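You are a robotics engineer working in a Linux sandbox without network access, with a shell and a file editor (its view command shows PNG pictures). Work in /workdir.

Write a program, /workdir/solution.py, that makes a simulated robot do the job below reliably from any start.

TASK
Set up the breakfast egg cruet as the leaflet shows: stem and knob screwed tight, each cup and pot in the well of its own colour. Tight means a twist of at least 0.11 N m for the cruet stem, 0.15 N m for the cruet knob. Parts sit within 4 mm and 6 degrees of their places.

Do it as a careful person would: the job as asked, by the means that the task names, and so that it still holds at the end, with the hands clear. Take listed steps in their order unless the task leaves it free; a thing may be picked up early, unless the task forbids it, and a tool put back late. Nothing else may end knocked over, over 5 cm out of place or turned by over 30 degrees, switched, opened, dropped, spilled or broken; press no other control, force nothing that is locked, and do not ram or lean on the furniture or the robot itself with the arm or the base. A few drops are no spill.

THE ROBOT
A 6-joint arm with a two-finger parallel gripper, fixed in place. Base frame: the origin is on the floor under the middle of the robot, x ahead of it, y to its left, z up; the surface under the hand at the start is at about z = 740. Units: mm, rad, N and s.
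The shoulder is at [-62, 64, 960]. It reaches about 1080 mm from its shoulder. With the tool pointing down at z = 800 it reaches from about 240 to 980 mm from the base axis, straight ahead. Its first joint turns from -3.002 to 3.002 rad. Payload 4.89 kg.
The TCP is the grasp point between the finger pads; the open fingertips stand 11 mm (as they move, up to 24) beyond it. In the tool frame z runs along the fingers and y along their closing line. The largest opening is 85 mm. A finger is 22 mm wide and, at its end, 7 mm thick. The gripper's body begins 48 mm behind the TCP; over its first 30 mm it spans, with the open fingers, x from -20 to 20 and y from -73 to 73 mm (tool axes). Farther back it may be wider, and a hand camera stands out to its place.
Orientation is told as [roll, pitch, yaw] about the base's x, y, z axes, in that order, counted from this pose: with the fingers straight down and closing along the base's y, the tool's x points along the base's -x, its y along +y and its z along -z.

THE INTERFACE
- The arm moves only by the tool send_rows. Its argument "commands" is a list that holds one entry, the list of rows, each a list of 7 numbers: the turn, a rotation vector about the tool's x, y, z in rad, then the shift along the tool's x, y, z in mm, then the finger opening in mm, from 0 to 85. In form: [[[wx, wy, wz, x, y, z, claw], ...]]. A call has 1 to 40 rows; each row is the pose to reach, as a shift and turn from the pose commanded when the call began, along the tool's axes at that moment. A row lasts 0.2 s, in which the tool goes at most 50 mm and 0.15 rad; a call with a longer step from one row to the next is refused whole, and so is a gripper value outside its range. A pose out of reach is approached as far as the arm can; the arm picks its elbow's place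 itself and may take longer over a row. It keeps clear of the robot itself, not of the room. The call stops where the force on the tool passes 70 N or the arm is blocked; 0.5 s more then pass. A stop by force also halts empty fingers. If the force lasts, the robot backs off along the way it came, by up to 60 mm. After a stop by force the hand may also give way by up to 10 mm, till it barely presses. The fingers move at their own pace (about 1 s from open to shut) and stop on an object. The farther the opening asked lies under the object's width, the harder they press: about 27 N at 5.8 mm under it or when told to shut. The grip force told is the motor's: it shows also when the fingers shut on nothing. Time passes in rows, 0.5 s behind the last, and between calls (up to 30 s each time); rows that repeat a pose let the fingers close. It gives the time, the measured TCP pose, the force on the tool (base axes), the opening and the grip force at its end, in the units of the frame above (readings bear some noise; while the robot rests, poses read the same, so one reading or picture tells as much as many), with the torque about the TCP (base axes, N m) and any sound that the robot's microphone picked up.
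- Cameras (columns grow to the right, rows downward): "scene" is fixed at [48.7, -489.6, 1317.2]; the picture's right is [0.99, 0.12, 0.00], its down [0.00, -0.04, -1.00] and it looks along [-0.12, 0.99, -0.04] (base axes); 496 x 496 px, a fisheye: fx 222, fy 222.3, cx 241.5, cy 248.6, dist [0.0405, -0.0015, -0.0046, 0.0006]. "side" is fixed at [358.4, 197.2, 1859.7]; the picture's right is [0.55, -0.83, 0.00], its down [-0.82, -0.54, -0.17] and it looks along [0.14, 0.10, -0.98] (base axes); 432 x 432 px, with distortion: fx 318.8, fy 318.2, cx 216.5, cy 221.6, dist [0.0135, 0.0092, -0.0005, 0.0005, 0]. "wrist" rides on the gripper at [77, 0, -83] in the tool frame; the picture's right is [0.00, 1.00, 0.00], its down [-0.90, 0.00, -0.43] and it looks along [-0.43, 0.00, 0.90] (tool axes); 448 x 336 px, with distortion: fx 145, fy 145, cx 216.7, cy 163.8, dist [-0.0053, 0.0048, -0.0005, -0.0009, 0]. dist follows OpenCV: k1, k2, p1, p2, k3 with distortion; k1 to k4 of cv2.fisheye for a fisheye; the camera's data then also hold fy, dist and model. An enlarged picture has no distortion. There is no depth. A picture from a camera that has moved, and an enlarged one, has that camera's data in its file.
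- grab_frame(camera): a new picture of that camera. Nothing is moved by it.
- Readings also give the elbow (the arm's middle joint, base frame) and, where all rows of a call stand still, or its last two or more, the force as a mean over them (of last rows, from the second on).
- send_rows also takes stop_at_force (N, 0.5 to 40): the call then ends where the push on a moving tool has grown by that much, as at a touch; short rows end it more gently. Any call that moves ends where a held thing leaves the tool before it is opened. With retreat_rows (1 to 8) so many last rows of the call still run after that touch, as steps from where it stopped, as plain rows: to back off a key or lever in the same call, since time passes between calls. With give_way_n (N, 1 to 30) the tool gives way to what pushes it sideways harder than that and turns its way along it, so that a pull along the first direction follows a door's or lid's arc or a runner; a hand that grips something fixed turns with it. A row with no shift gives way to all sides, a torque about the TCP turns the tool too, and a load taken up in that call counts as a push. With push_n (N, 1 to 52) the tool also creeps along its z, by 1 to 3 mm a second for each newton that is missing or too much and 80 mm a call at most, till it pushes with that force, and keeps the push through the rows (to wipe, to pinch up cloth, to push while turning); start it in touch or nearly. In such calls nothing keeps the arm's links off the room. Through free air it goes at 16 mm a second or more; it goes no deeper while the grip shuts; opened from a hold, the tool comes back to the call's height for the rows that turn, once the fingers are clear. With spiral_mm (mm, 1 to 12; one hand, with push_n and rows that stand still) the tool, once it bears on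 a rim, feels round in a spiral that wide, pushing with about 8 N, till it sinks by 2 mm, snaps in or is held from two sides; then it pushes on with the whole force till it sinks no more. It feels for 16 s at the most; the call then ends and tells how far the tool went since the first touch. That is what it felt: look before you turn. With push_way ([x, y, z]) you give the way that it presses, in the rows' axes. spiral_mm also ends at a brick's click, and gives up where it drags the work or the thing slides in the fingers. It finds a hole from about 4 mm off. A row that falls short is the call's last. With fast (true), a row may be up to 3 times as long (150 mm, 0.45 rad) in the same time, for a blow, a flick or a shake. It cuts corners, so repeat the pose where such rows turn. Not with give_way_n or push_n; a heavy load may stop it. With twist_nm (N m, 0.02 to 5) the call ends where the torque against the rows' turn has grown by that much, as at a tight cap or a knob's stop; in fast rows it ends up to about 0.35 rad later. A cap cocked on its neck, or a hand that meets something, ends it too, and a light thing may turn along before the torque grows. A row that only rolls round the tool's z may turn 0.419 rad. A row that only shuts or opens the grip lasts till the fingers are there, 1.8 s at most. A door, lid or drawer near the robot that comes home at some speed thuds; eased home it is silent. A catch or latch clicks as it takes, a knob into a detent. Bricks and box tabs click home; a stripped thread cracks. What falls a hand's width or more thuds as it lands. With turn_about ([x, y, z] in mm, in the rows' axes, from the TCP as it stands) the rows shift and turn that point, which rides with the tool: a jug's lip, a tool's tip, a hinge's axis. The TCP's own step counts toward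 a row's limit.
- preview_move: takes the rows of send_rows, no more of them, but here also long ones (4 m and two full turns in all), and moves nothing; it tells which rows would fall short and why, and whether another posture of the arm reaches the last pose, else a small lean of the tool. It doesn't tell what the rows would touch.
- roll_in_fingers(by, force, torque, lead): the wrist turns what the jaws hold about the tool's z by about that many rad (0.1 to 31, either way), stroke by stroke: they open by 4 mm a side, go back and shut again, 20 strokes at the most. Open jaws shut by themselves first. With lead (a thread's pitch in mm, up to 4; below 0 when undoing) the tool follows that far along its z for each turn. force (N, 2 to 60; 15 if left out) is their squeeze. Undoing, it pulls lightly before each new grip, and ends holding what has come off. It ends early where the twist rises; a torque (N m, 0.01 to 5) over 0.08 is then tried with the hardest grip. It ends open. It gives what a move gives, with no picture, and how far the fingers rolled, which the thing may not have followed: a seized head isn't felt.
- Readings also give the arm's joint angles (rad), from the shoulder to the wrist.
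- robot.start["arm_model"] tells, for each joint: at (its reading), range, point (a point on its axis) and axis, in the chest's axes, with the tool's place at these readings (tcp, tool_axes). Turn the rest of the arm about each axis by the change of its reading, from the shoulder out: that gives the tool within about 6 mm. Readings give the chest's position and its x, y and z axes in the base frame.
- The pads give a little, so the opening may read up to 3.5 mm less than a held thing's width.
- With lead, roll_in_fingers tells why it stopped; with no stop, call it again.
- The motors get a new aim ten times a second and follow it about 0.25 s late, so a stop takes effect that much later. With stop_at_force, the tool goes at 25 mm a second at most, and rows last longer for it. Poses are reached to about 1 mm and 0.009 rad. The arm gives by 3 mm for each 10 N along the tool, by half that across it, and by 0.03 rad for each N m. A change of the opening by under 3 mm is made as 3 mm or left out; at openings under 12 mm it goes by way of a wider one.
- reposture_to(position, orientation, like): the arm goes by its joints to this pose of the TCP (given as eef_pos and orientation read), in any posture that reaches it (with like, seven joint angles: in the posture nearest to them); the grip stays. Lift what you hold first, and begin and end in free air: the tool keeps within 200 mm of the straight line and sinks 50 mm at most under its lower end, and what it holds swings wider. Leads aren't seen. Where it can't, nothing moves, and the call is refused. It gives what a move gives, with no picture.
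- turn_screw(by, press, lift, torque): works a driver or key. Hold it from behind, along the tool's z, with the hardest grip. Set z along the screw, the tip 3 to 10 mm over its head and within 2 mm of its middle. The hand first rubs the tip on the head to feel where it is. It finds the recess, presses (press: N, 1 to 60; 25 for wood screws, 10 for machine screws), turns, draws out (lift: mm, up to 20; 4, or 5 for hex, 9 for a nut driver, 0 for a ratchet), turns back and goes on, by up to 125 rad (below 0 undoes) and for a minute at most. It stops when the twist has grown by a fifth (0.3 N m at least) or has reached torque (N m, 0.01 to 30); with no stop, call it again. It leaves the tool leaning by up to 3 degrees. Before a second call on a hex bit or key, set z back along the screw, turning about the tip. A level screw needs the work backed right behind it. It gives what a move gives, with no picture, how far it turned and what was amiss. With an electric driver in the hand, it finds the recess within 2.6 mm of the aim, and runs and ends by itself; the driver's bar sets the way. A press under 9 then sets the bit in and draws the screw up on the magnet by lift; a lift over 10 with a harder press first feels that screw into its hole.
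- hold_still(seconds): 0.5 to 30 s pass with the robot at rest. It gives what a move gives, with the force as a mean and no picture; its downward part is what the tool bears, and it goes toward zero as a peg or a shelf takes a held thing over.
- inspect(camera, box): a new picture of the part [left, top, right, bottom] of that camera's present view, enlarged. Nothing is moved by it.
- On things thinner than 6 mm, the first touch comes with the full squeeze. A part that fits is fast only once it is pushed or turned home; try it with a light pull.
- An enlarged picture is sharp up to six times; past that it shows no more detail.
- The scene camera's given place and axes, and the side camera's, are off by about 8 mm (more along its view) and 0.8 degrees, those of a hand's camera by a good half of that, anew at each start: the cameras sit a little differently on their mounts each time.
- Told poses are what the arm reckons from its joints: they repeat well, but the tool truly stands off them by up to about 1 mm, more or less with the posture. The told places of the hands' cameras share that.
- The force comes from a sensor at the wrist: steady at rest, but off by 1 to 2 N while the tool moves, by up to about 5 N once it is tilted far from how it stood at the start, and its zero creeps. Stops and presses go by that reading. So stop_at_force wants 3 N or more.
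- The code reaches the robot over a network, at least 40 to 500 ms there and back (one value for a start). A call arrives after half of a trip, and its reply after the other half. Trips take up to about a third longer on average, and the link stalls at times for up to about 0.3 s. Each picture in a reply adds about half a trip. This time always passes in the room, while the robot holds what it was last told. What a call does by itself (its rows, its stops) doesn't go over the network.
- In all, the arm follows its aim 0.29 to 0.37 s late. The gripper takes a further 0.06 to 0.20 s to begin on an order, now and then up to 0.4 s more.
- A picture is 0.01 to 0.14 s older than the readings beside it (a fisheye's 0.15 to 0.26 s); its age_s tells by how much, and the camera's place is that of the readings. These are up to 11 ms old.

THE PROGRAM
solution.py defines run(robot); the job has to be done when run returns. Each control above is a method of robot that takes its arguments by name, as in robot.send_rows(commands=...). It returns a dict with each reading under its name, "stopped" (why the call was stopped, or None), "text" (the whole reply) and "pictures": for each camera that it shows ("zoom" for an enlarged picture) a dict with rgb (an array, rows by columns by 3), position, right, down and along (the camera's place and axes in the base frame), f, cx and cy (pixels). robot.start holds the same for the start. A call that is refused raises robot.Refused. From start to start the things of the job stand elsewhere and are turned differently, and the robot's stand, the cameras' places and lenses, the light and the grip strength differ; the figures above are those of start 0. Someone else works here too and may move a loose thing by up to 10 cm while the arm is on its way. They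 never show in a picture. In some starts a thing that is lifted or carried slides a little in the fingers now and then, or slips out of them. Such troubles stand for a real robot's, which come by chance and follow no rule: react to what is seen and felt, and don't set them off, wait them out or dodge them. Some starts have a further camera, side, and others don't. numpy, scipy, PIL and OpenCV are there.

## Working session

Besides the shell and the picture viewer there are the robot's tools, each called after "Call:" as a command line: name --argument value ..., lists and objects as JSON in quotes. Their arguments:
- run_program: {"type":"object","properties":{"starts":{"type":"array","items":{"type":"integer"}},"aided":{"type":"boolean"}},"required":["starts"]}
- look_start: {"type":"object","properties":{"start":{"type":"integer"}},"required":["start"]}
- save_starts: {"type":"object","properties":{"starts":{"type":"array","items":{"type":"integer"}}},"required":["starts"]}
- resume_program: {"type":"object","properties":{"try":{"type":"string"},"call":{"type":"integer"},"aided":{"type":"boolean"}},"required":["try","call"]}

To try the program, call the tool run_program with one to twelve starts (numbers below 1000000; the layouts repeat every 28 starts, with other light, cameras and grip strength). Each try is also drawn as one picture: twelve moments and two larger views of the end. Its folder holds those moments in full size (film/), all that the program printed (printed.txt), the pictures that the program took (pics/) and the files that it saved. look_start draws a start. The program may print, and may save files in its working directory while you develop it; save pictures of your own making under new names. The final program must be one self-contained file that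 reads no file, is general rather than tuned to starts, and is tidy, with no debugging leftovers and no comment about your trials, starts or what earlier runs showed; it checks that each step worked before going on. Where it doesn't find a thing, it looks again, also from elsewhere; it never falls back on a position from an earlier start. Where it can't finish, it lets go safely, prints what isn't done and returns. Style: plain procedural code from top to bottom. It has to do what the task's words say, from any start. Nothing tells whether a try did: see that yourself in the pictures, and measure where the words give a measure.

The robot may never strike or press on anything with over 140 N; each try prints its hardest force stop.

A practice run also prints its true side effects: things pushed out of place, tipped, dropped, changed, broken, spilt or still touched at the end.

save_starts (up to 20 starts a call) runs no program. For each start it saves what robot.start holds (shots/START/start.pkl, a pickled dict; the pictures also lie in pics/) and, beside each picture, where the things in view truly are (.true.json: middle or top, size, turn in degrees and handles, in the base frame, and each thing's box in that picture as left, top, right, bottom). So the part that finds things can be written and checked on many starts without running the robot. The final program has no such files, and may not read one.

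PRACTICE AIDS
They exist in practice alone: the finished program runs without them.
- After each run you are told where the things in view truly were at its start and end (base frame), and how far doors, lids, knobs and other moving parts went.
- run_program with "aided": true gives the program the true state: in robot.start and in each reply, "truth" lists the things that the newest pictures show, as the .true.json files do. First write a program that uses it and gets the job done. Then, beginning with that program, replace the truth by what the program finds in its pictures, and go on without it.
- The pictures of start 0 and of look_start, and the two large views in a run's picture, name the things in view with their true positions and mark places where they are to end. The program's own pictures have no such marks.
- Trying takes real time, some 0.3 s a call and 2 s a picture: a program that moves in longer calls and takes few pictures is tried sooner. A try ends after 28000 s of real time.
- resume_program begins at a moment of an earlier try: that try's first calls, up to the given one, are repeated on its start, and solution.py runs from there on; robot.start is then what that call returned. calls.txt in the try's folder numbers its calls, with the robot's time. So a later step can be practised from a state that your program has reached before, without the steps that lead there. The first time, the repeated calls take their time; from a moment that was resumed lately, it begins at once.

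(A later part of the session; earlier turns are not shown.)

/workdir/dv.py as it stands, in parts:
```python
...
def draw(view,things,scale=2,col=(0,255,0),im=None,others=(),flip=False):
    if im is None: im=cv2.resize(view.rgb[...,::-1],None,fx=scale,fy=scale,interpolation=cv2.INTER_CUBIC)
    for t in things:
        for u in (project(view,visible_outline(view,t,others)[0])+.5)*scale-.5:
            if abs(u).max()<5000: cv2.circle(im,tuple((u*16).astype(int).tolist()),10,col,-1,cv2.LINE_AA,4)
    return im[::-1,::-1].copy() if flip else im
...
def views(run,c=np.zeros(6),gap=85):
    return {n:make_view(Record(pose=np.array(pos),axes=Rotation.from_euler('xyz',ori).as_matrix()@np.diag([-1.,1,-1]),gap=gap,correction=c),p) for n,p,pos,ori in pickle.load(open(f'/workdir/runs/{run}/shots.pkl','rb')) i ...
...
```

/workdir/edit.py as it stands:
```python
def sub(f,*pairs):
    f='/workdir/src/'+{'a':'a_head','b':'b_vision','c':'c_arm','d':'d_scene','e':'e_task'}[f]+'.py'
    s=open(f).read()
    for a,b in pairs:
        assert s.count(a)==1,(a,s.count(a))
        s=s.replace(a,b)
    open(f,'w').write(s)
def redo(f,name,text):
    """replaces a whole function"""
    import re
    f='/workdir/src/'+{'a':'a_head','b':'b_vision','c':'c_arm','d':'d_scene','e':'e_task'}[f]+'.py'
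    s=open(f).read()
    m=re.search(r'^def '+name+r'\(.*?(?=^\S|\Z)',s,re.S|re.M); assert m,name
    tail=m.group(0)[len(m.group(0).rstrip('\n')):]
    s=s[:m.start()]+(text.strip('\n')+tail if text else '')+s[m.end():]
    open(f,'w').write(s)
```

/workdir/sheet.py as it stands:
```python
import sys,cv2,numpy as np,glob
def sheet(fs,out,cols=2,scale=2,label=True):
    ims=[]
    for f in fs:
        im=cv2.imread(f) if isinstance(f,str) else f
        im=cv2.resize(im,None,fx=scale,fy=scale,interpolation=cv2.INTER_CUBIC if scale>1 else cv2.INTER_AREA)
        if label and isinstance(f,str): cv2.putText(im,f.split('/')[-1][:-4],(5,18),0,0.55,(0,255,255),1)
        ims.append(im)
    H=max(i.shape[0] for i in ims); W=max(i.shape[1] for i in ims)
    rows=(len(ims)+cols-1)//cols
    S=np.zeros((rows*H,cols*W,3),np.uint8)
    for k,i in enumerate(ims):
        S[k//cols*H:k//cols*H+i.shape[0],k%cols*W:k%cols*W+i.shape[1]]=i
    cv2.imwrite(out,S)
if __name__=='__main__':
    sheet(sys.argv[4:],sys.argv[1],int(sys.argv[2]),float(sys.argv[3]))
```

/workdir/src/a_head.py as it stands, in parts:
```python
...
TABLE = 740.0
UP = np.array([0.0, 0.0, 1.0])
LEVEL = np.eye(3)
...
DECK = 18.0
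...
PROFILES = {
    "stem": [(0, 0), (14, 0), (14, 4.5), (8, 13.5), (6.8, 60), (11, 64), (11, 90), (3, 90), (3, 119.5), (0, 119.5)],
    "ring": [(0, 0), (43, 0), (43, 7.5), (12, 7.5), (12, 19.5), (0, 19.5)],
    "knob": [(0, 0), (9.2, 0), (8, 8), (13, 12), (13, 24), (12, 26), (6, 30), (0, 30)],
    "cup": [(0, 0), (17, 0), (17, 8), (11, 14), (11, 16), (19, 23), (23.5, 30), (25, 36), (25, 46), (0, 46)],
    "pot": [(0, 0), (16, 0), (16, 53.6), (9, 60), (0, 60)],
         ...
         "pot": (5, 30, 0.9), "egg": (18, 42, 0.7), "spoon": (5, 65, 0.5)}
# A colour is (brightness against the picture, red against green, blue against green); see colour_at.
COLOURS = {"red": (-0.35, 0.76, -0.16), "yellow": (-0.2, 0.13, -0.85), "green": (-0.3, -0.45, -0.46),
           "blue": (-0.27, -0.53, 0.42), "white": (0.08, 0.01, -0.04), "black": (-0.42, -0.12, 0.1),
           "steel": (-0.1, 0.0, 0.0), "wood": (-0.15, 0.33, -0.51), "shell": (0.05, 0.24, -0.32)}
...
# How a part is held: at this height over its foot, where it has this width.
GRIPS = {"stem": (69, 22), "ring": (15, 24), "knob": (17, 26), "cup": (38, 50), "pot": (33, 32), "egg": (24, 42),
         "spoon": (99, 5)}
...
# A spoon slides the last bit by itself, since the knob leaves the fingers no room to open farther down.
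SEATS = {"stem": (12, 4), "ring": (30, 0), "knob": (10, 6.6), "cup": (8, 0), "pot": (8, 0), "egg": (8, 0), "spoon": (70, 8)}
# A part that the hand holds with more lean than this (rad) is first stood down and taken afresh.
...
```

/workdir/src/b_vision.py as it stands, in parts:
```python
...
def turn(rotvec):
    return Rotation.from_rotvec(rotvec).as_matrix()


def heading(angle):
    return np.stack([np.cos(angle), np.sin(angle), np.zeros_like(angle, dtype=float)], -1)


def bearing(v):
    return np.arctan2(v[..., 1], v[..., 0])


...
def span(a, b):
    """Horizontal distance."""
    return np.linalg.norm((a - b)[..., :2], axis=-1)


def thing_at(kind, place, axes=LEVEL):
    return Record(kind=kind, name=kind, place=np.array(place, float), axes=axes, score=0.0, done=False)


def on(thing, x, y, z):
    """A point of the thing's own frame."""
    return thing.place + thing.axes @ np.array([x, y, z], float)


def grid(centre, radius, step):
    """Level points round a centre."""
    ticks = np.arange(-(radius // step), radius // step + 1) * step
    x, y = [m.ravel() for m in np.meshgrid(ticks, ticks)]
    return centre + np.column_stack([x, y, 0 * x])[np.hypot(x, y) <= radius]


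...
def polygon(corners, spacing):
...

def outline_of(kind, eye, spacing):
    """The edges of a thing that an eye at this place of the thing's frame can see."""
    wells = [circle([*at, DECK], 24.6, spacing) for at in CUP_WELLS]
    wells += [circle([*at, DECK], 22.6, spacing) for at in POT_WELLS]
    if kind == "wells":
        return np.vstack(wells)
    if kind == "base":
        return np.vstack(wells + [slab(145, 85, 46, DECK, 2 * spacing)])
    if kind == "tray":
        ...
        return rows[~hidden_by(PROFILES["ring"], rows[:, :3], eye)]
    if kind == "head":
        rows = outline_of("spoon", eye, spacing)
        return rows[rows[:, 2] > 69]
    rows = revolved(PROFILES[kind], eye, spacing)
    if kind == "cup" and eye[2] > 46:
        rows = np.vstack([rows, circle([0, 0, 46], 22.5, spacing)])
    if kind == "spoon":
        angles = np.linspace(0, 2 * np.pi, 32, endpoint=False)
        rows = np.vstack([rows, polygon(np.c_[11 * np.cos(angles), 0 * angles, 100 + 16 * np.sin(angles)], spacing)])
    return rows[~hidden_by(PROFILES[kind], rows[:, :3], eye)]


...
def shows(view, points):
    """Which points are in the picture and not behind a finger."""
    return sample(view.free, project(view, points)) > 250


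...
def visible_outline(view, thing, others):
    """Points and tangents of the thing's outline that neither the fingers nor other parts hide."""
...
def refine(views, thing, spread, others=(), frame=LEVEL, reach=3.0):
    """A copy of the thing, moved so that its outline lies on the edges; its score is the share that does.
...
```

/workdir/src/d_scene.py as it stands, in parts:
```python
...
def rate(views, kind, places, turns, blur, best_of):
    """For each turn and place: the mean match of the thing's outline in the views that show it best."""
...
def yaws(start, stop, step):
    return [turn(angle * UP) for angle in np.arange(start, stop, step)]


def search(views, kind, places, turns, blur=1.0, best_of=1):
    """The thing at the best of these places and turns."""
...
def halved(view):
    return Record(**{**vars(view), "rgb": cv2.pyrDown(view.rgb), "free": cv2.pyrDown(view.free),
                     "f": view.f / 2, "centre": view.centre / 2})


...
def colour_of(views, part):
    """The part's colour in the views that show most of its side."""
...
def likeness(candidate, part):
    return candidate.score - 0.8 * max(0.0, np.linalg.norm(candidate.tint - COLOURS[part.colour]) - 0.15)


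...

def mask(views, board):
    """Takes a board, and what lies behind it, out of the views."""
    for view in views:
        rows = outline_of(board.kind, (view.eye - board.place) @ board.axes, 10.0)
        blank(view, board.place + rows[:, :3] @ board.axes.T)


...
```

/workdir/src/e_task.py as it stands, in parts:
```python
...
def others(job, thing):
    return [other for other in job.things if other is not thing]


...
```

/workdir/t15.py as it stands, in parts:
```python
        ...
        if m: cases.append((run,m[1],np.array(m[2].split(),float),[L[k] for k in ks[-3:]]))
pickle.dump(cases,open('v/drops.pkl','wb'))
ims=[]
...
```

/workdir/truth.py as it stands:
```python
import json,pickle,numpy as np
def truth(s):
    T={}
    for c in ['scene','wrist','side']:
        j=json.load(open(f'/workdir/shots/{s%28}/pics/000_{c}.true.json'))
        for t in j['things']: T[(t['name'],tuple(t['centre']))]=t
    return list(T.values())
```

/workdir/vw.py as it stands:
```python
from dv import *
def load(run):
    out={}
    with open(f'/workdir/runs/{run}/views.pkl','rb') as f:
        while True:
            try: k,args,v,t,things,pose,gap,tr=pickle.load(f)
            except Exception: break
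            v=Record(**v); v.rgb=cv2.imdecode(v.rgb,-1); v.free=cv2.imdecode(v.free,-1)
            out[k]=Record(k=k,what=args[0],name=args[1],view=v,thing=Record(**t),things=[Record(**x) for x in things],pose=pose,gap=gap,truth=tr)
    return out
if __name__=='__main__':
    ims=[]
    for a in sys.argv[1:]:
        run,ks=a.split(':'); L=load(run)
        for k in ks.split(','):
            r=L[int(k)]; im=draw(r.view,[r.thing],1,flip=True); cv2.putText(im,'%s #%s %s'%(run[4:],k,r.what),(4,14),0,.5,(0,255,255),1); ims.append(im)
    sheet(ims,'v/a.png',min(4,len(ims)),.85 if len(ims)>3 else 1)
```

View /workdir/v/a.png

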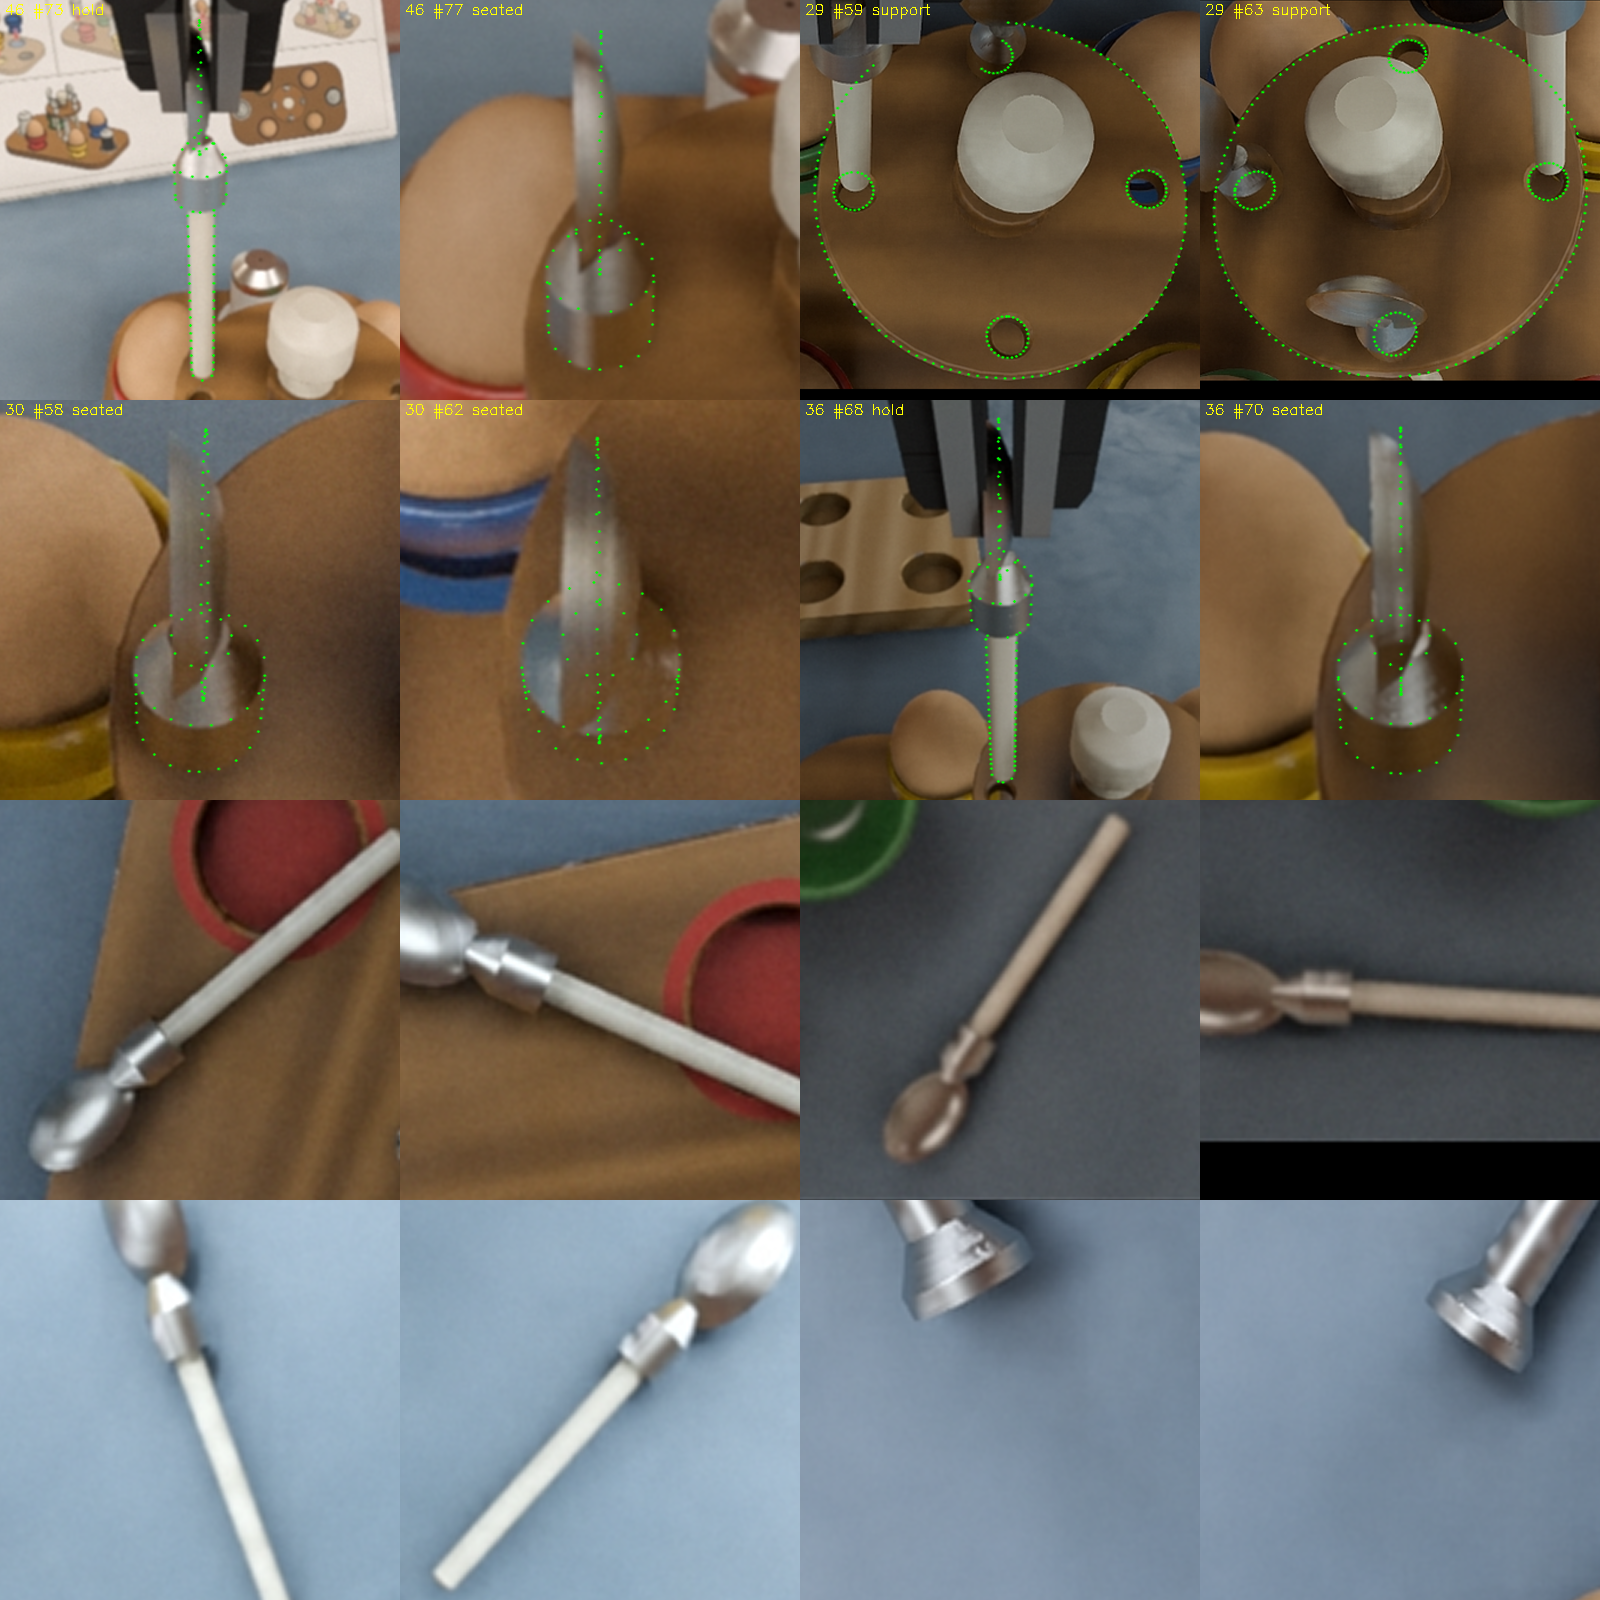

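```bash
cd /workdir && python3 - <<'E'
from edit import *
sub('a',('''# A colour is (brightness''','''# The tilt (rad) of a part that has fallen over; the ring can only lean on something.
FALLEN = {"stem": 1.6, "ring": 0.37, "knob": 1.57, "cup": 1.31, "pot": 1.57, "egg": 1.68, "spoon": 1.52}
# A colour is (brightness'''),
('"egg": (24, 42)','"egg": (20, 42)'),('"egg": (8, 0)','"egg": (12, 4)'))
sub('b',('''        angles = np.linspace(0, 2 * np.pi, 32, endpoint=False)
        rows = np.vstack([rows, polygon(np.c_[11 * np.cos(angles), 0 * angles, 100 + 16 * np.sin(angles)], spacing)])
''','''        rows = np.vstack([rows, bowl(eye, spacing)])
'''),
('''def outline_of(kind''','''def bowl(eye, spacing):
    """The rim of a spoon's bowl, which is half an ellipsoid, and the silhouette of its back."""
    middle, size = np.array([0, -2.5, 100]), np.array([11, 5, 16])
    ring = heading(np.linspace(0, 2 * np.pi, 32, endpoint=False))[:, :2]
    across = np.linalg.svd([(eye - middle) / size])[2][1:]
    back = polygon(middle + size * (ring @ across), spacing)
    return np.vstack([polygon(middle + size * (ring @ LEVEL[::2]), spacing), back[back[:, 1] > -1]])


def outline_of(kind'''),
('''def grid(centre''','''def middle_of(part):
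    return on(part, 0, 0, PROFILES[part.kind][-1][1] / 2)


def tilt_of(part):
    return np.arccos(min(1.0, part.axes[2, 2]))


def grid(centre'''))
sub('d',('''def mask(views''','''def fit_freely(job, views, part, guess):
    """A guess at the part's pose, fitted in all its freedoms and rated."""
    found = guess
    for reach in (6.0, 3.0):
        found = refine(views, found, [3, 3, 3, 0.1, 0.1, 0.1], others(job, part), reach=reach)
    found.tint = colour_of(views, found)
    shown = np.mean([shows(view, np.array([found.place, middle_of(found)])) for view in views])
    twins = [other for other in job.parts if other is not part and np.linalg.norm(middle_of(other) - middle_of(found)) < 18]
    found.score = likeness(found, part) * min(1.0, shown + 0.3) * (not twins)
    return found


def guess_poses(views, kind, places, tilt):
    """The likeliest poses of a part at this tilt that rests at the places, on the table or on a board."""
    radii, heights = np.array(PROFILES[kind]).T
    lift = (radii * np.sin(tilt) - heights * np.cos(tilt)).max()
    places = np.vstack([places + (lift + level) * UP for level in (0, DECK)])
    step = 7 / max(heights.max() * np.sin(tilt), 1.0)
    turns = [spin @ turn([0, tilt, 0]) @ turn(np.pi / 2 * UP) for spin in yaws(0, 2 * np.pi, step)]
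    scores = rate([halved(view) for view in views], kind, places, turns, 1.0, min(3, len(views)))
    best, guesses = scores.max(0), []
    for _ in range(6):
        i = best.argmax()
        nearby = np.vstack([grid(places[i] + rise * UP, 4, 2) for rise in (-6, 0, 6)])
        spins = [spin @ turns[scores[:, i].argmax()] for spin in yaws(-step / 2, step / 2 + 0.01, step / 4)]
        guesses.append(search(views, kind, nearby, spins, 1.3, min(3, len(views))))
        best[span(places, places[i]) < 12] = -1
    return guesses


def mask(views'''))
E
cat > t16.py <<'E'
from vw import *
cv2.setNumThreads(1)
cases=pickle.load(open('v/drops.pkl','rb'))
HALF={"spoon":58,"cup":23,"ring":10,"egg":27.7,"pot":30}
for i in map(int,sys.argv[2:]):
    run,name,at,rs=cases[i]; kind=name.split()[-1]; t0=time.time()
    part=Record(**vars(thing_at(kind,at)),colour=name.split()[0] if ' ' in name else {'stem':'steel','ring':'wood','knob':'white','egg':'shell','spoon':'white'}[kind])
    job=Record(things=rs[0].things,parts=[t for t in rs[0].things if t.kind in PROFILES]); views=[r.view for r in rs]
    places=grid(np.r_[at[:2],TABLE],190,4)
    offers=[fit_freely(job,views,part,g) for tilt in (0,FALLEN[kind])[kind=='spoon':] for g in guess_poses(views,kind,places,tilt)]
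    offers.sort(key=lambda f:-f.score); f=offers[0]
    rival=[o.score for o in offers if np.linalg.norm(middle_of(o)-middle_of(f))>12]
    T=[t for r in rs for t in r.truth if t['name'].endswith(kind)]; e=''
    if T and kind in HALF:
        mid=on(f,0,0,HALF[kind]); t=min(T,key=lambda t:np.linalg.norm(mid-t['centre'])); e='%s tilt %d'%(t['centre']-mid,t['tilt'])
    print(i,name,'%.2f rival %.2f'%(f.score,max(rival+[0])),f.place.round(),'tilt %.0f'%np.degrees(tilt_of(f)),'|',e,'%.0fs'%(time.time()-t0),flush=True)
    k=int(np.argmax([shows(v,visible_outline(v,f,())[0]).sum() for v in views]))
    im=draw(views[k],[f],1,flip=True); cv2.putText(im,'%d %s %.2f'%(i,name,f.score),(4,24),0,.9,(0,255,255),2); cv2.imwrite(f'v/drop{i}.png',im)
E
python3 t16.py a $(seq 0 2 39) > v/a.txt 2>&1 & python3 t16.py b $(seq 1 2 39) > v/b.txt 2>&1; wait; sort -n v/a.txt v/b.txt
```

```text
0 knob 0.87 rival 0.43 [426. 274. 758.] tilt 0 |  7s
1 white pot 0.83 rival 0.60 [251. 462. 755.] tilt 90 | [ 0.24 -0.25  0.84] tilt 90 9s
2 ring 0.88 rival 0.30 [889. 211. 738.] tilt 0 | [0.2  0.68 1.7 ] tilt 0 4s
3 spoon 0.23 rival 0.18 [339. 737. 739.] tilt 86 | [40.42 -6.58 69.46] tilt 0 13s
4 stem 0.46 rival 0.31 [501.  69. 751.] tilt 93 |  16s
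5 red cup 0.56 rival 0.26 [531. 240. 773.] tilt 77 | [0.31 0.47 2.82] tilt 75 8s
6 ring 0.70 rival 0.27 [447. 214. 752.] tilt 19 | [ 0.84 -0.03  1.58] tilt 18 3s
7 egg 0.90 rival 0.28 [547. 135. 783.] tilt 98 | [-0.05  0.06 -0.34] tilt 96 10s
8 white pot 0.75 rival 0.41 [308. 370. 755.] tilt 89 | [-0.06 -0.24  0.74] tilt 90 9s
9 spoon 0.67 rival 0.13 [470. 523. 741.] tilt 86 | [ 0.64 -0.39  0.46] tilt 87 13s
10 red cup 0.58 rival 0.40 [332. 334. 739.] tilt 2 | [-1.43  0.3   0.55] tilt 0 8s
11 spoon 0.72 rival 0.55 [430. 597. 742.] tilt 90 | [-1.09 -1.08  4.04] tilt 87 13s
12 egg 0.47 rival 0.44 [693.  97. 770.] tilt 97 | [107.12 -43.1   14.43] tilt 96 10s
13 knob 0.07 rival -0.00 [784. 155. 740.] tilt 2 |  7s
14 white pot 0.79 rival 0.05 [240. 500. 741.] tilt 0 | [-0.39  0.35 -0.56] tilt 0 9s
15 red cup 0.49 rival 0.03 [551. 118. 756.] tilt 76 | [-0.79  0.41  2.13] tilt 75 8s
16 egg 0.53 rival 0.51 [ 630. -371.  759.] tilt 5 | [-2.89 -5.38 -5.7 ] tilt 111 10s
17 stem 0.10 rival 0.01 [ 556. -196.  758.] tilt 92 |  15s
18 white pot 0.80 rival 0.19 [659. 142. 758.] tilt 92 | [-0.5   0.78 -0.41] tilt 90 9s
19 ring 0.79 rival 0.32 [ 728. -173.  739.] tilt 0 | [0.1  1.66 0.75] tilt 0 4s
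20 stem 0.42 rival 0.16 [781. 162. 759.] tilt 0 |  16s
21 spoon 0.74 rival 0.48 [452. 338. 759.] tilt 84 | [-1.21 -0.65 -0.55] tilt 87 13s
22 ring 0.72 rival 0.47 [686. 159. 776.] tilt 23 | [-1.33  0.25  0.63] tilt 24 4s
23 red cup 0.67 rival 0.32 [338. 439. 738.] tilt 1 | [-0.13 -1.24  2.04] tilt 0 8s
24 egg 0.84 rival 0.34 [595. 304. 763.] tilt 3 | [-1.22  3.53 13.72] tilt 0 9s
25 stem 0.33 rival 0.25 [630. 299. 754.] tilt 98 |  16s
26 ring 0.85 rival 0.44 [698. 323. 755.] tilt 22 | [ 0.11 -0.38  0.41] tilt 22 4s
27 white pot 0.78 rival 0.42 [595. 778. 755.] tilt 89 | [-0.48 -0.3   0.64] tilt 90 9s
28 egg 0.97 rival 0.45 [691. 102. 740.] tilt 2 | [-0.01  0.23  0.15] tilt 0 9s
29 knob 0.86 rival 0.38 [572. 111. 753.] tilt 89 |  7s
30 stem 0.36 rival 0.02 [804.  66. 760.] tilt 1 |  16s
31 white pot 0.90 rival 0.44 [402. 530. 739.] tilt 0 | [-0.15 -0.22  0.89] tilt 0 9s
32 red cup 0.48 rival 0.17 [538. 318. 753.] tilt 74 | [-2.57 -1.54  4.04] tilt 75 8s
33 egg 0.48 rival 0.37 [383. 256. 741.] tilt 3 | [178.07 -14.42  35.2 ] tilt 0 9s
34 ring 0.86 rival 0.43 [985. 171. 739.] tilt 0 | [-1.17  0.34  1.32] tilt 0 3s
35 knob 0.87 rival 0.52 [505. 277. 760.] tilt 0 |  7s
36 white pot 0.85 rival 0.42 [551. 556. 755.] tilt 88 | [-0.24 -1.09 -0.3 ] tilt 90 9s
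37 ring 0.81 rival 0.36 [892. 250. 738.] tilt 1 | [-0.78 -0.53  1.94] tilt 0 3s
38 spoon 0.71 rival 0.50 [318. 685. 740.] tilt 84 | [-0.12 -0.81 -0.47] tilt 87 13s
39 red cup 0.49 rival 0.30 [506. 280. 772.] tilt 3 | [-2.1  -3.34 15.94] tilt 0 8s
```

```bash
cd /workdir && python3 - <<'E'
from dv import *
cases=pickle.load(open('v/drops.pkl','rb'))
for i,pl,tilt in ((4,[501,69,740],1.6),(25,[630,299,740],1.6),(20,[781,162,740],0),(30,[804,66,740],0),(5,[531,240,740],1.31),(15,[551,118,740],1.31),(10,[332,334,740],0),(32,[538,318,740],1.31)):
    run,name,at,rs=cases[i]; kind=name.split()[-1]; views=[r.view for r in rs]
    g=guess_poses(views,kind,grid(np.array(pl,float),8,4),tilt)[0]
    for reach in (6,3): g=refine(views,g,[3,3,3,.1,.1,.1],reach=reach)
    print(i,name,round(g.score,2),colour_of(views,g),COLOURS['steel' if kind=='stem' else 'red'])
sheet([cv2.imread(f'v/drop{i}.png') for i in (4,25,20,30,5,15,12,16)],'v/a.png',4,1)
E
```

```text
4 stem 0.45 [-0.07  0.09 -0.02] (-0.1, 0.0, 0.0)
25 stem 0.48 [ 0.27  0.03 -0.02] (-0.1, 0.0, 0.0)
20 stem 0.67 [-0.11  0.2  -0.42] (-0.1, 0.0, 0.0)
30 stem 0.69 [-0.06  0.28 -0.49] (-0.1, 0.0, 0.0)
5 red cup 0.58 [-0.19  0.8  -0.24] (-0.35, 0.76, -0.16)
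15 red cup 0.63 [-0.07  0.67 -0.04] (-0.35, 0.76, -0.16)
10 red cup 0.85 [-0.03  0.43 -0.02] (-0.35, 0.76, -0.16)
32 red cup 0.62 [-0.05  0.72 -0.15] (-0.35, 0.76, -0.16)
```

View /workdir/v/a.png

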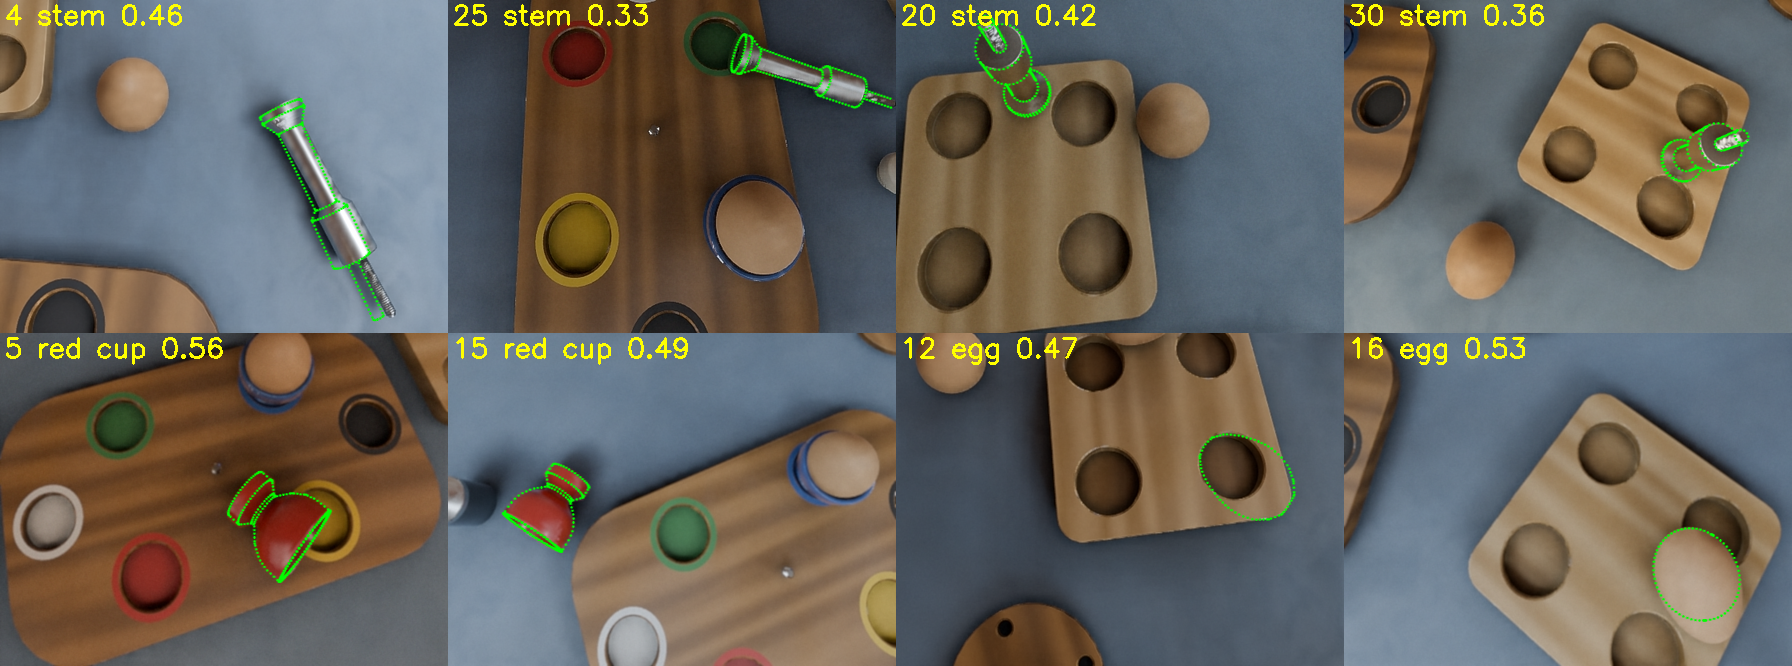

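```bash
cd /workdir && cat > t17.py <<'E'
from vw import *
import collections
res=collections.defaultdict(list)
for d in sorted(glob.glob('runs/017*')):
    run=d.split('/')[-1]
    for r in load(run).values():
        if r.what!='seated': continue
        k=r.thing.kind; sp=[1.5,1.5,1.5,.03,.03,0]
        t=thing_at(k,r.thing.place,turn(bearing(r.thing.axes[:,0])*UP))
        oth=[o for o in r.things if np.linalg.norm(o.place-t.place)>6]
        row=[]
        for shift in ([0,0,0],[0,0,8],[0,0,-8],[6,0,0],[0,-6,0],[14,14,0]):
            g=thing_at(k,t.place+shift,t.axes); f=refine([r.view],g,sp,oth)
            near_=np.linalg.norm(middle_of(f)-middle_of(g))<3.5 if k!='head' else np.linalg.norm(on(f,0,0,90)-on(g,0,0,90))<3.5
            row.append(f.score*near_)
        res[k].append(row)
for k,v in res.items():
    v=np.array(v); print(k,len(v),'true',np.sort(v[:,0])[[0,1,2,3,4,5,len(v)//2]],'false max',v[:,1:].max(0),'90%',np.percentile(v[:,1:],90,axis=0))
E
python3 t17.py
```

```text
stem 12 true [0.64 0.7  0.7  0.71 0.72 0.73 0.73] false max [0.47 0.69 0.31 0.27 0.25] 90% [0.47 0.65 0.29 0.25 0.2 ]
ring 11 true [0.58 0.59 0.63 0.67 0.68 0.7  0.7 ] false max [0.44 0.42 0.26 0.41 0.15] 90% [0.4  0.37 0.22 0.25 0.15]
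knob 12 true [0.84 0.85 0.86 0.86 0.86 0.87 0.88] false max [0.44 0.93 0.29 0.29 0.16] 90% [0.19 0.55 0.23 0.22 0.14]
cup 48 true [0.61 0.61 0.62 0.62 0.62 0.63 0.7 ] false max [0.49 0.55 0.38 0.33 0.18] 90% [0.44 0.37 0.32 0.28 0.15]
pot 24 true [0.71 0.73 0.75 0.78 0.78 0.79 0.82] false max [0.51 0.56 0.31 0.28 0.32] 90% [0.49 0.54 0.3  0.25 0.18]
egg 48 true [0.5  0.53 0.55 0.61 0.85 0.85 0.95] false max [0.63 0.58 0.42 0.42 0.23] 90% [0.39 0.36 0.36 0.38 0.18]
head 43 true [0.26 0.31 0.34 0.34 0.36 0.36 0.51] false max [0.6  0.81 0.46 0.45 0.32] 90% [0.53 0.61 0.36 0.37 0.24]
```

```bash
cd /workdir && grep -h " board <\(base\|rack\)" runs/017*/log.txt | grep "#" | sed 's/.*board <\([a-z]*\).* s \([0-9.]*\)>.*/\1 \2/' | sort | awk '{n[$1]++; if(n[$1]<=5) print}' | tr '\n' ' '; grep -h " support " runs/017*/log.txt | sed 's/.*<\([a-z]*\) .* s \([0-9.]*\)>.*/\1 \2/' | sort | awk '{n[$1]++; if(n[$1]<=5) print}' | tr '\n' ' '; grep -h " confirm " runs/017*/log.txt runs/018*/log.txt | sed 's/.*<\([a-z]*\) .* s \([0-9.]*\)>.*/\1 \2/' | sort | awk '{n[$1]++; if(n[$1]<=5) print}' | tr '\n' ' '; echo;  grep -h " taken " runs/018*/log.txt | sed 's/.*<\([a-z]*\) .* s \([0-9.]*\)> \(\[[^]]*\]\).*/\1 \2 \3/' | sort | awk '{printf "%s %s %s; ", $1,$2,($3=="["?$4:$3)}'
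```

```text
base 0.63 base 0.64 base 0.67 base 0.70 base 0.71 rack 0.58 rack 0.64 rack 0.69 rack 0.69 rack 0.70 cup 0.42 cup 0.44 cup 0.48 cup 0.49 cup 0.49 holes 0.45 holes 0.48 holes 0.49 holes 0.49 holes 0.50 cup 0.03 cup 0.45 cup 0.46 cup 0.48 cup 0.49 egg 0.87 egg 0.90 egg 0.91 egg 0.92 egg 0.93 knob 0.64 knob 0.64 knob 0.66 knob 0.66 knob 0.66 pot 0.44 pot 0.44 pot 0.46 pot 0.46 pot 0.47 ring 0.09 ring 0.10 ring 0.59 ring 0.64 ring 0.66 stem 0.55 stem 0.56 stem 0.57 stem 0.58 stem 0.58 
cup 0.42 [-0.59; cup 0.44 [-0.17; cup 0.47 [0.32; cup 0.49 [-0.5; cup 0.50 [0.26; cup 0.53 0.04; cup 0.53 [-0.5; cup 0.53 [-0.61; cup 0.53 [0.42; cup 0.54 [0.73; cup 0.56 0.52; cup 0.57 [-0.35; cup 0.58 0.67; cup 0.61 [0.3; egg 0.64 [0.42; egg 0.66 [0.06; egg 0.69 [0.4; egg 0.69 [0.54; egg 0.73 [0.07; egg 0.73 [0.34; egg 0.76 [0.17; egg 0.77 [0.18; egg 0.80 [0.23; egg 0.87 [0.63; egg 0.88 [0.06; egg 0.93 [-0.04; egg 0.93 [0.09; egg 0.98 0.13; knob 0.64 [-0.27; knob 0.68 [-1.; knob 0.69 [0.02; knob 0.71 [0.01; pot 0.76 [0.08; pot 0.85 [0.03; pot 0.86 [-0.27; pot 0.89 [-0.22; pot 0.90 0.23; pot 0.92 [-0.1; pot 0.92 [-0.3; ring 0.74 [0.07; ring 0.77 [-0.22; ring 0.80 [-0.39; ring 0.82 [-0.12; ring 0.82 [-0.18; ring 0.82 [0.12; ring 0.86 [-0.03; stem 0.57 [0.06; stem 0.58 0.04; stem 0.66 0.03; stem 0.73 0.21; stem 0.75 0.16; 
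```

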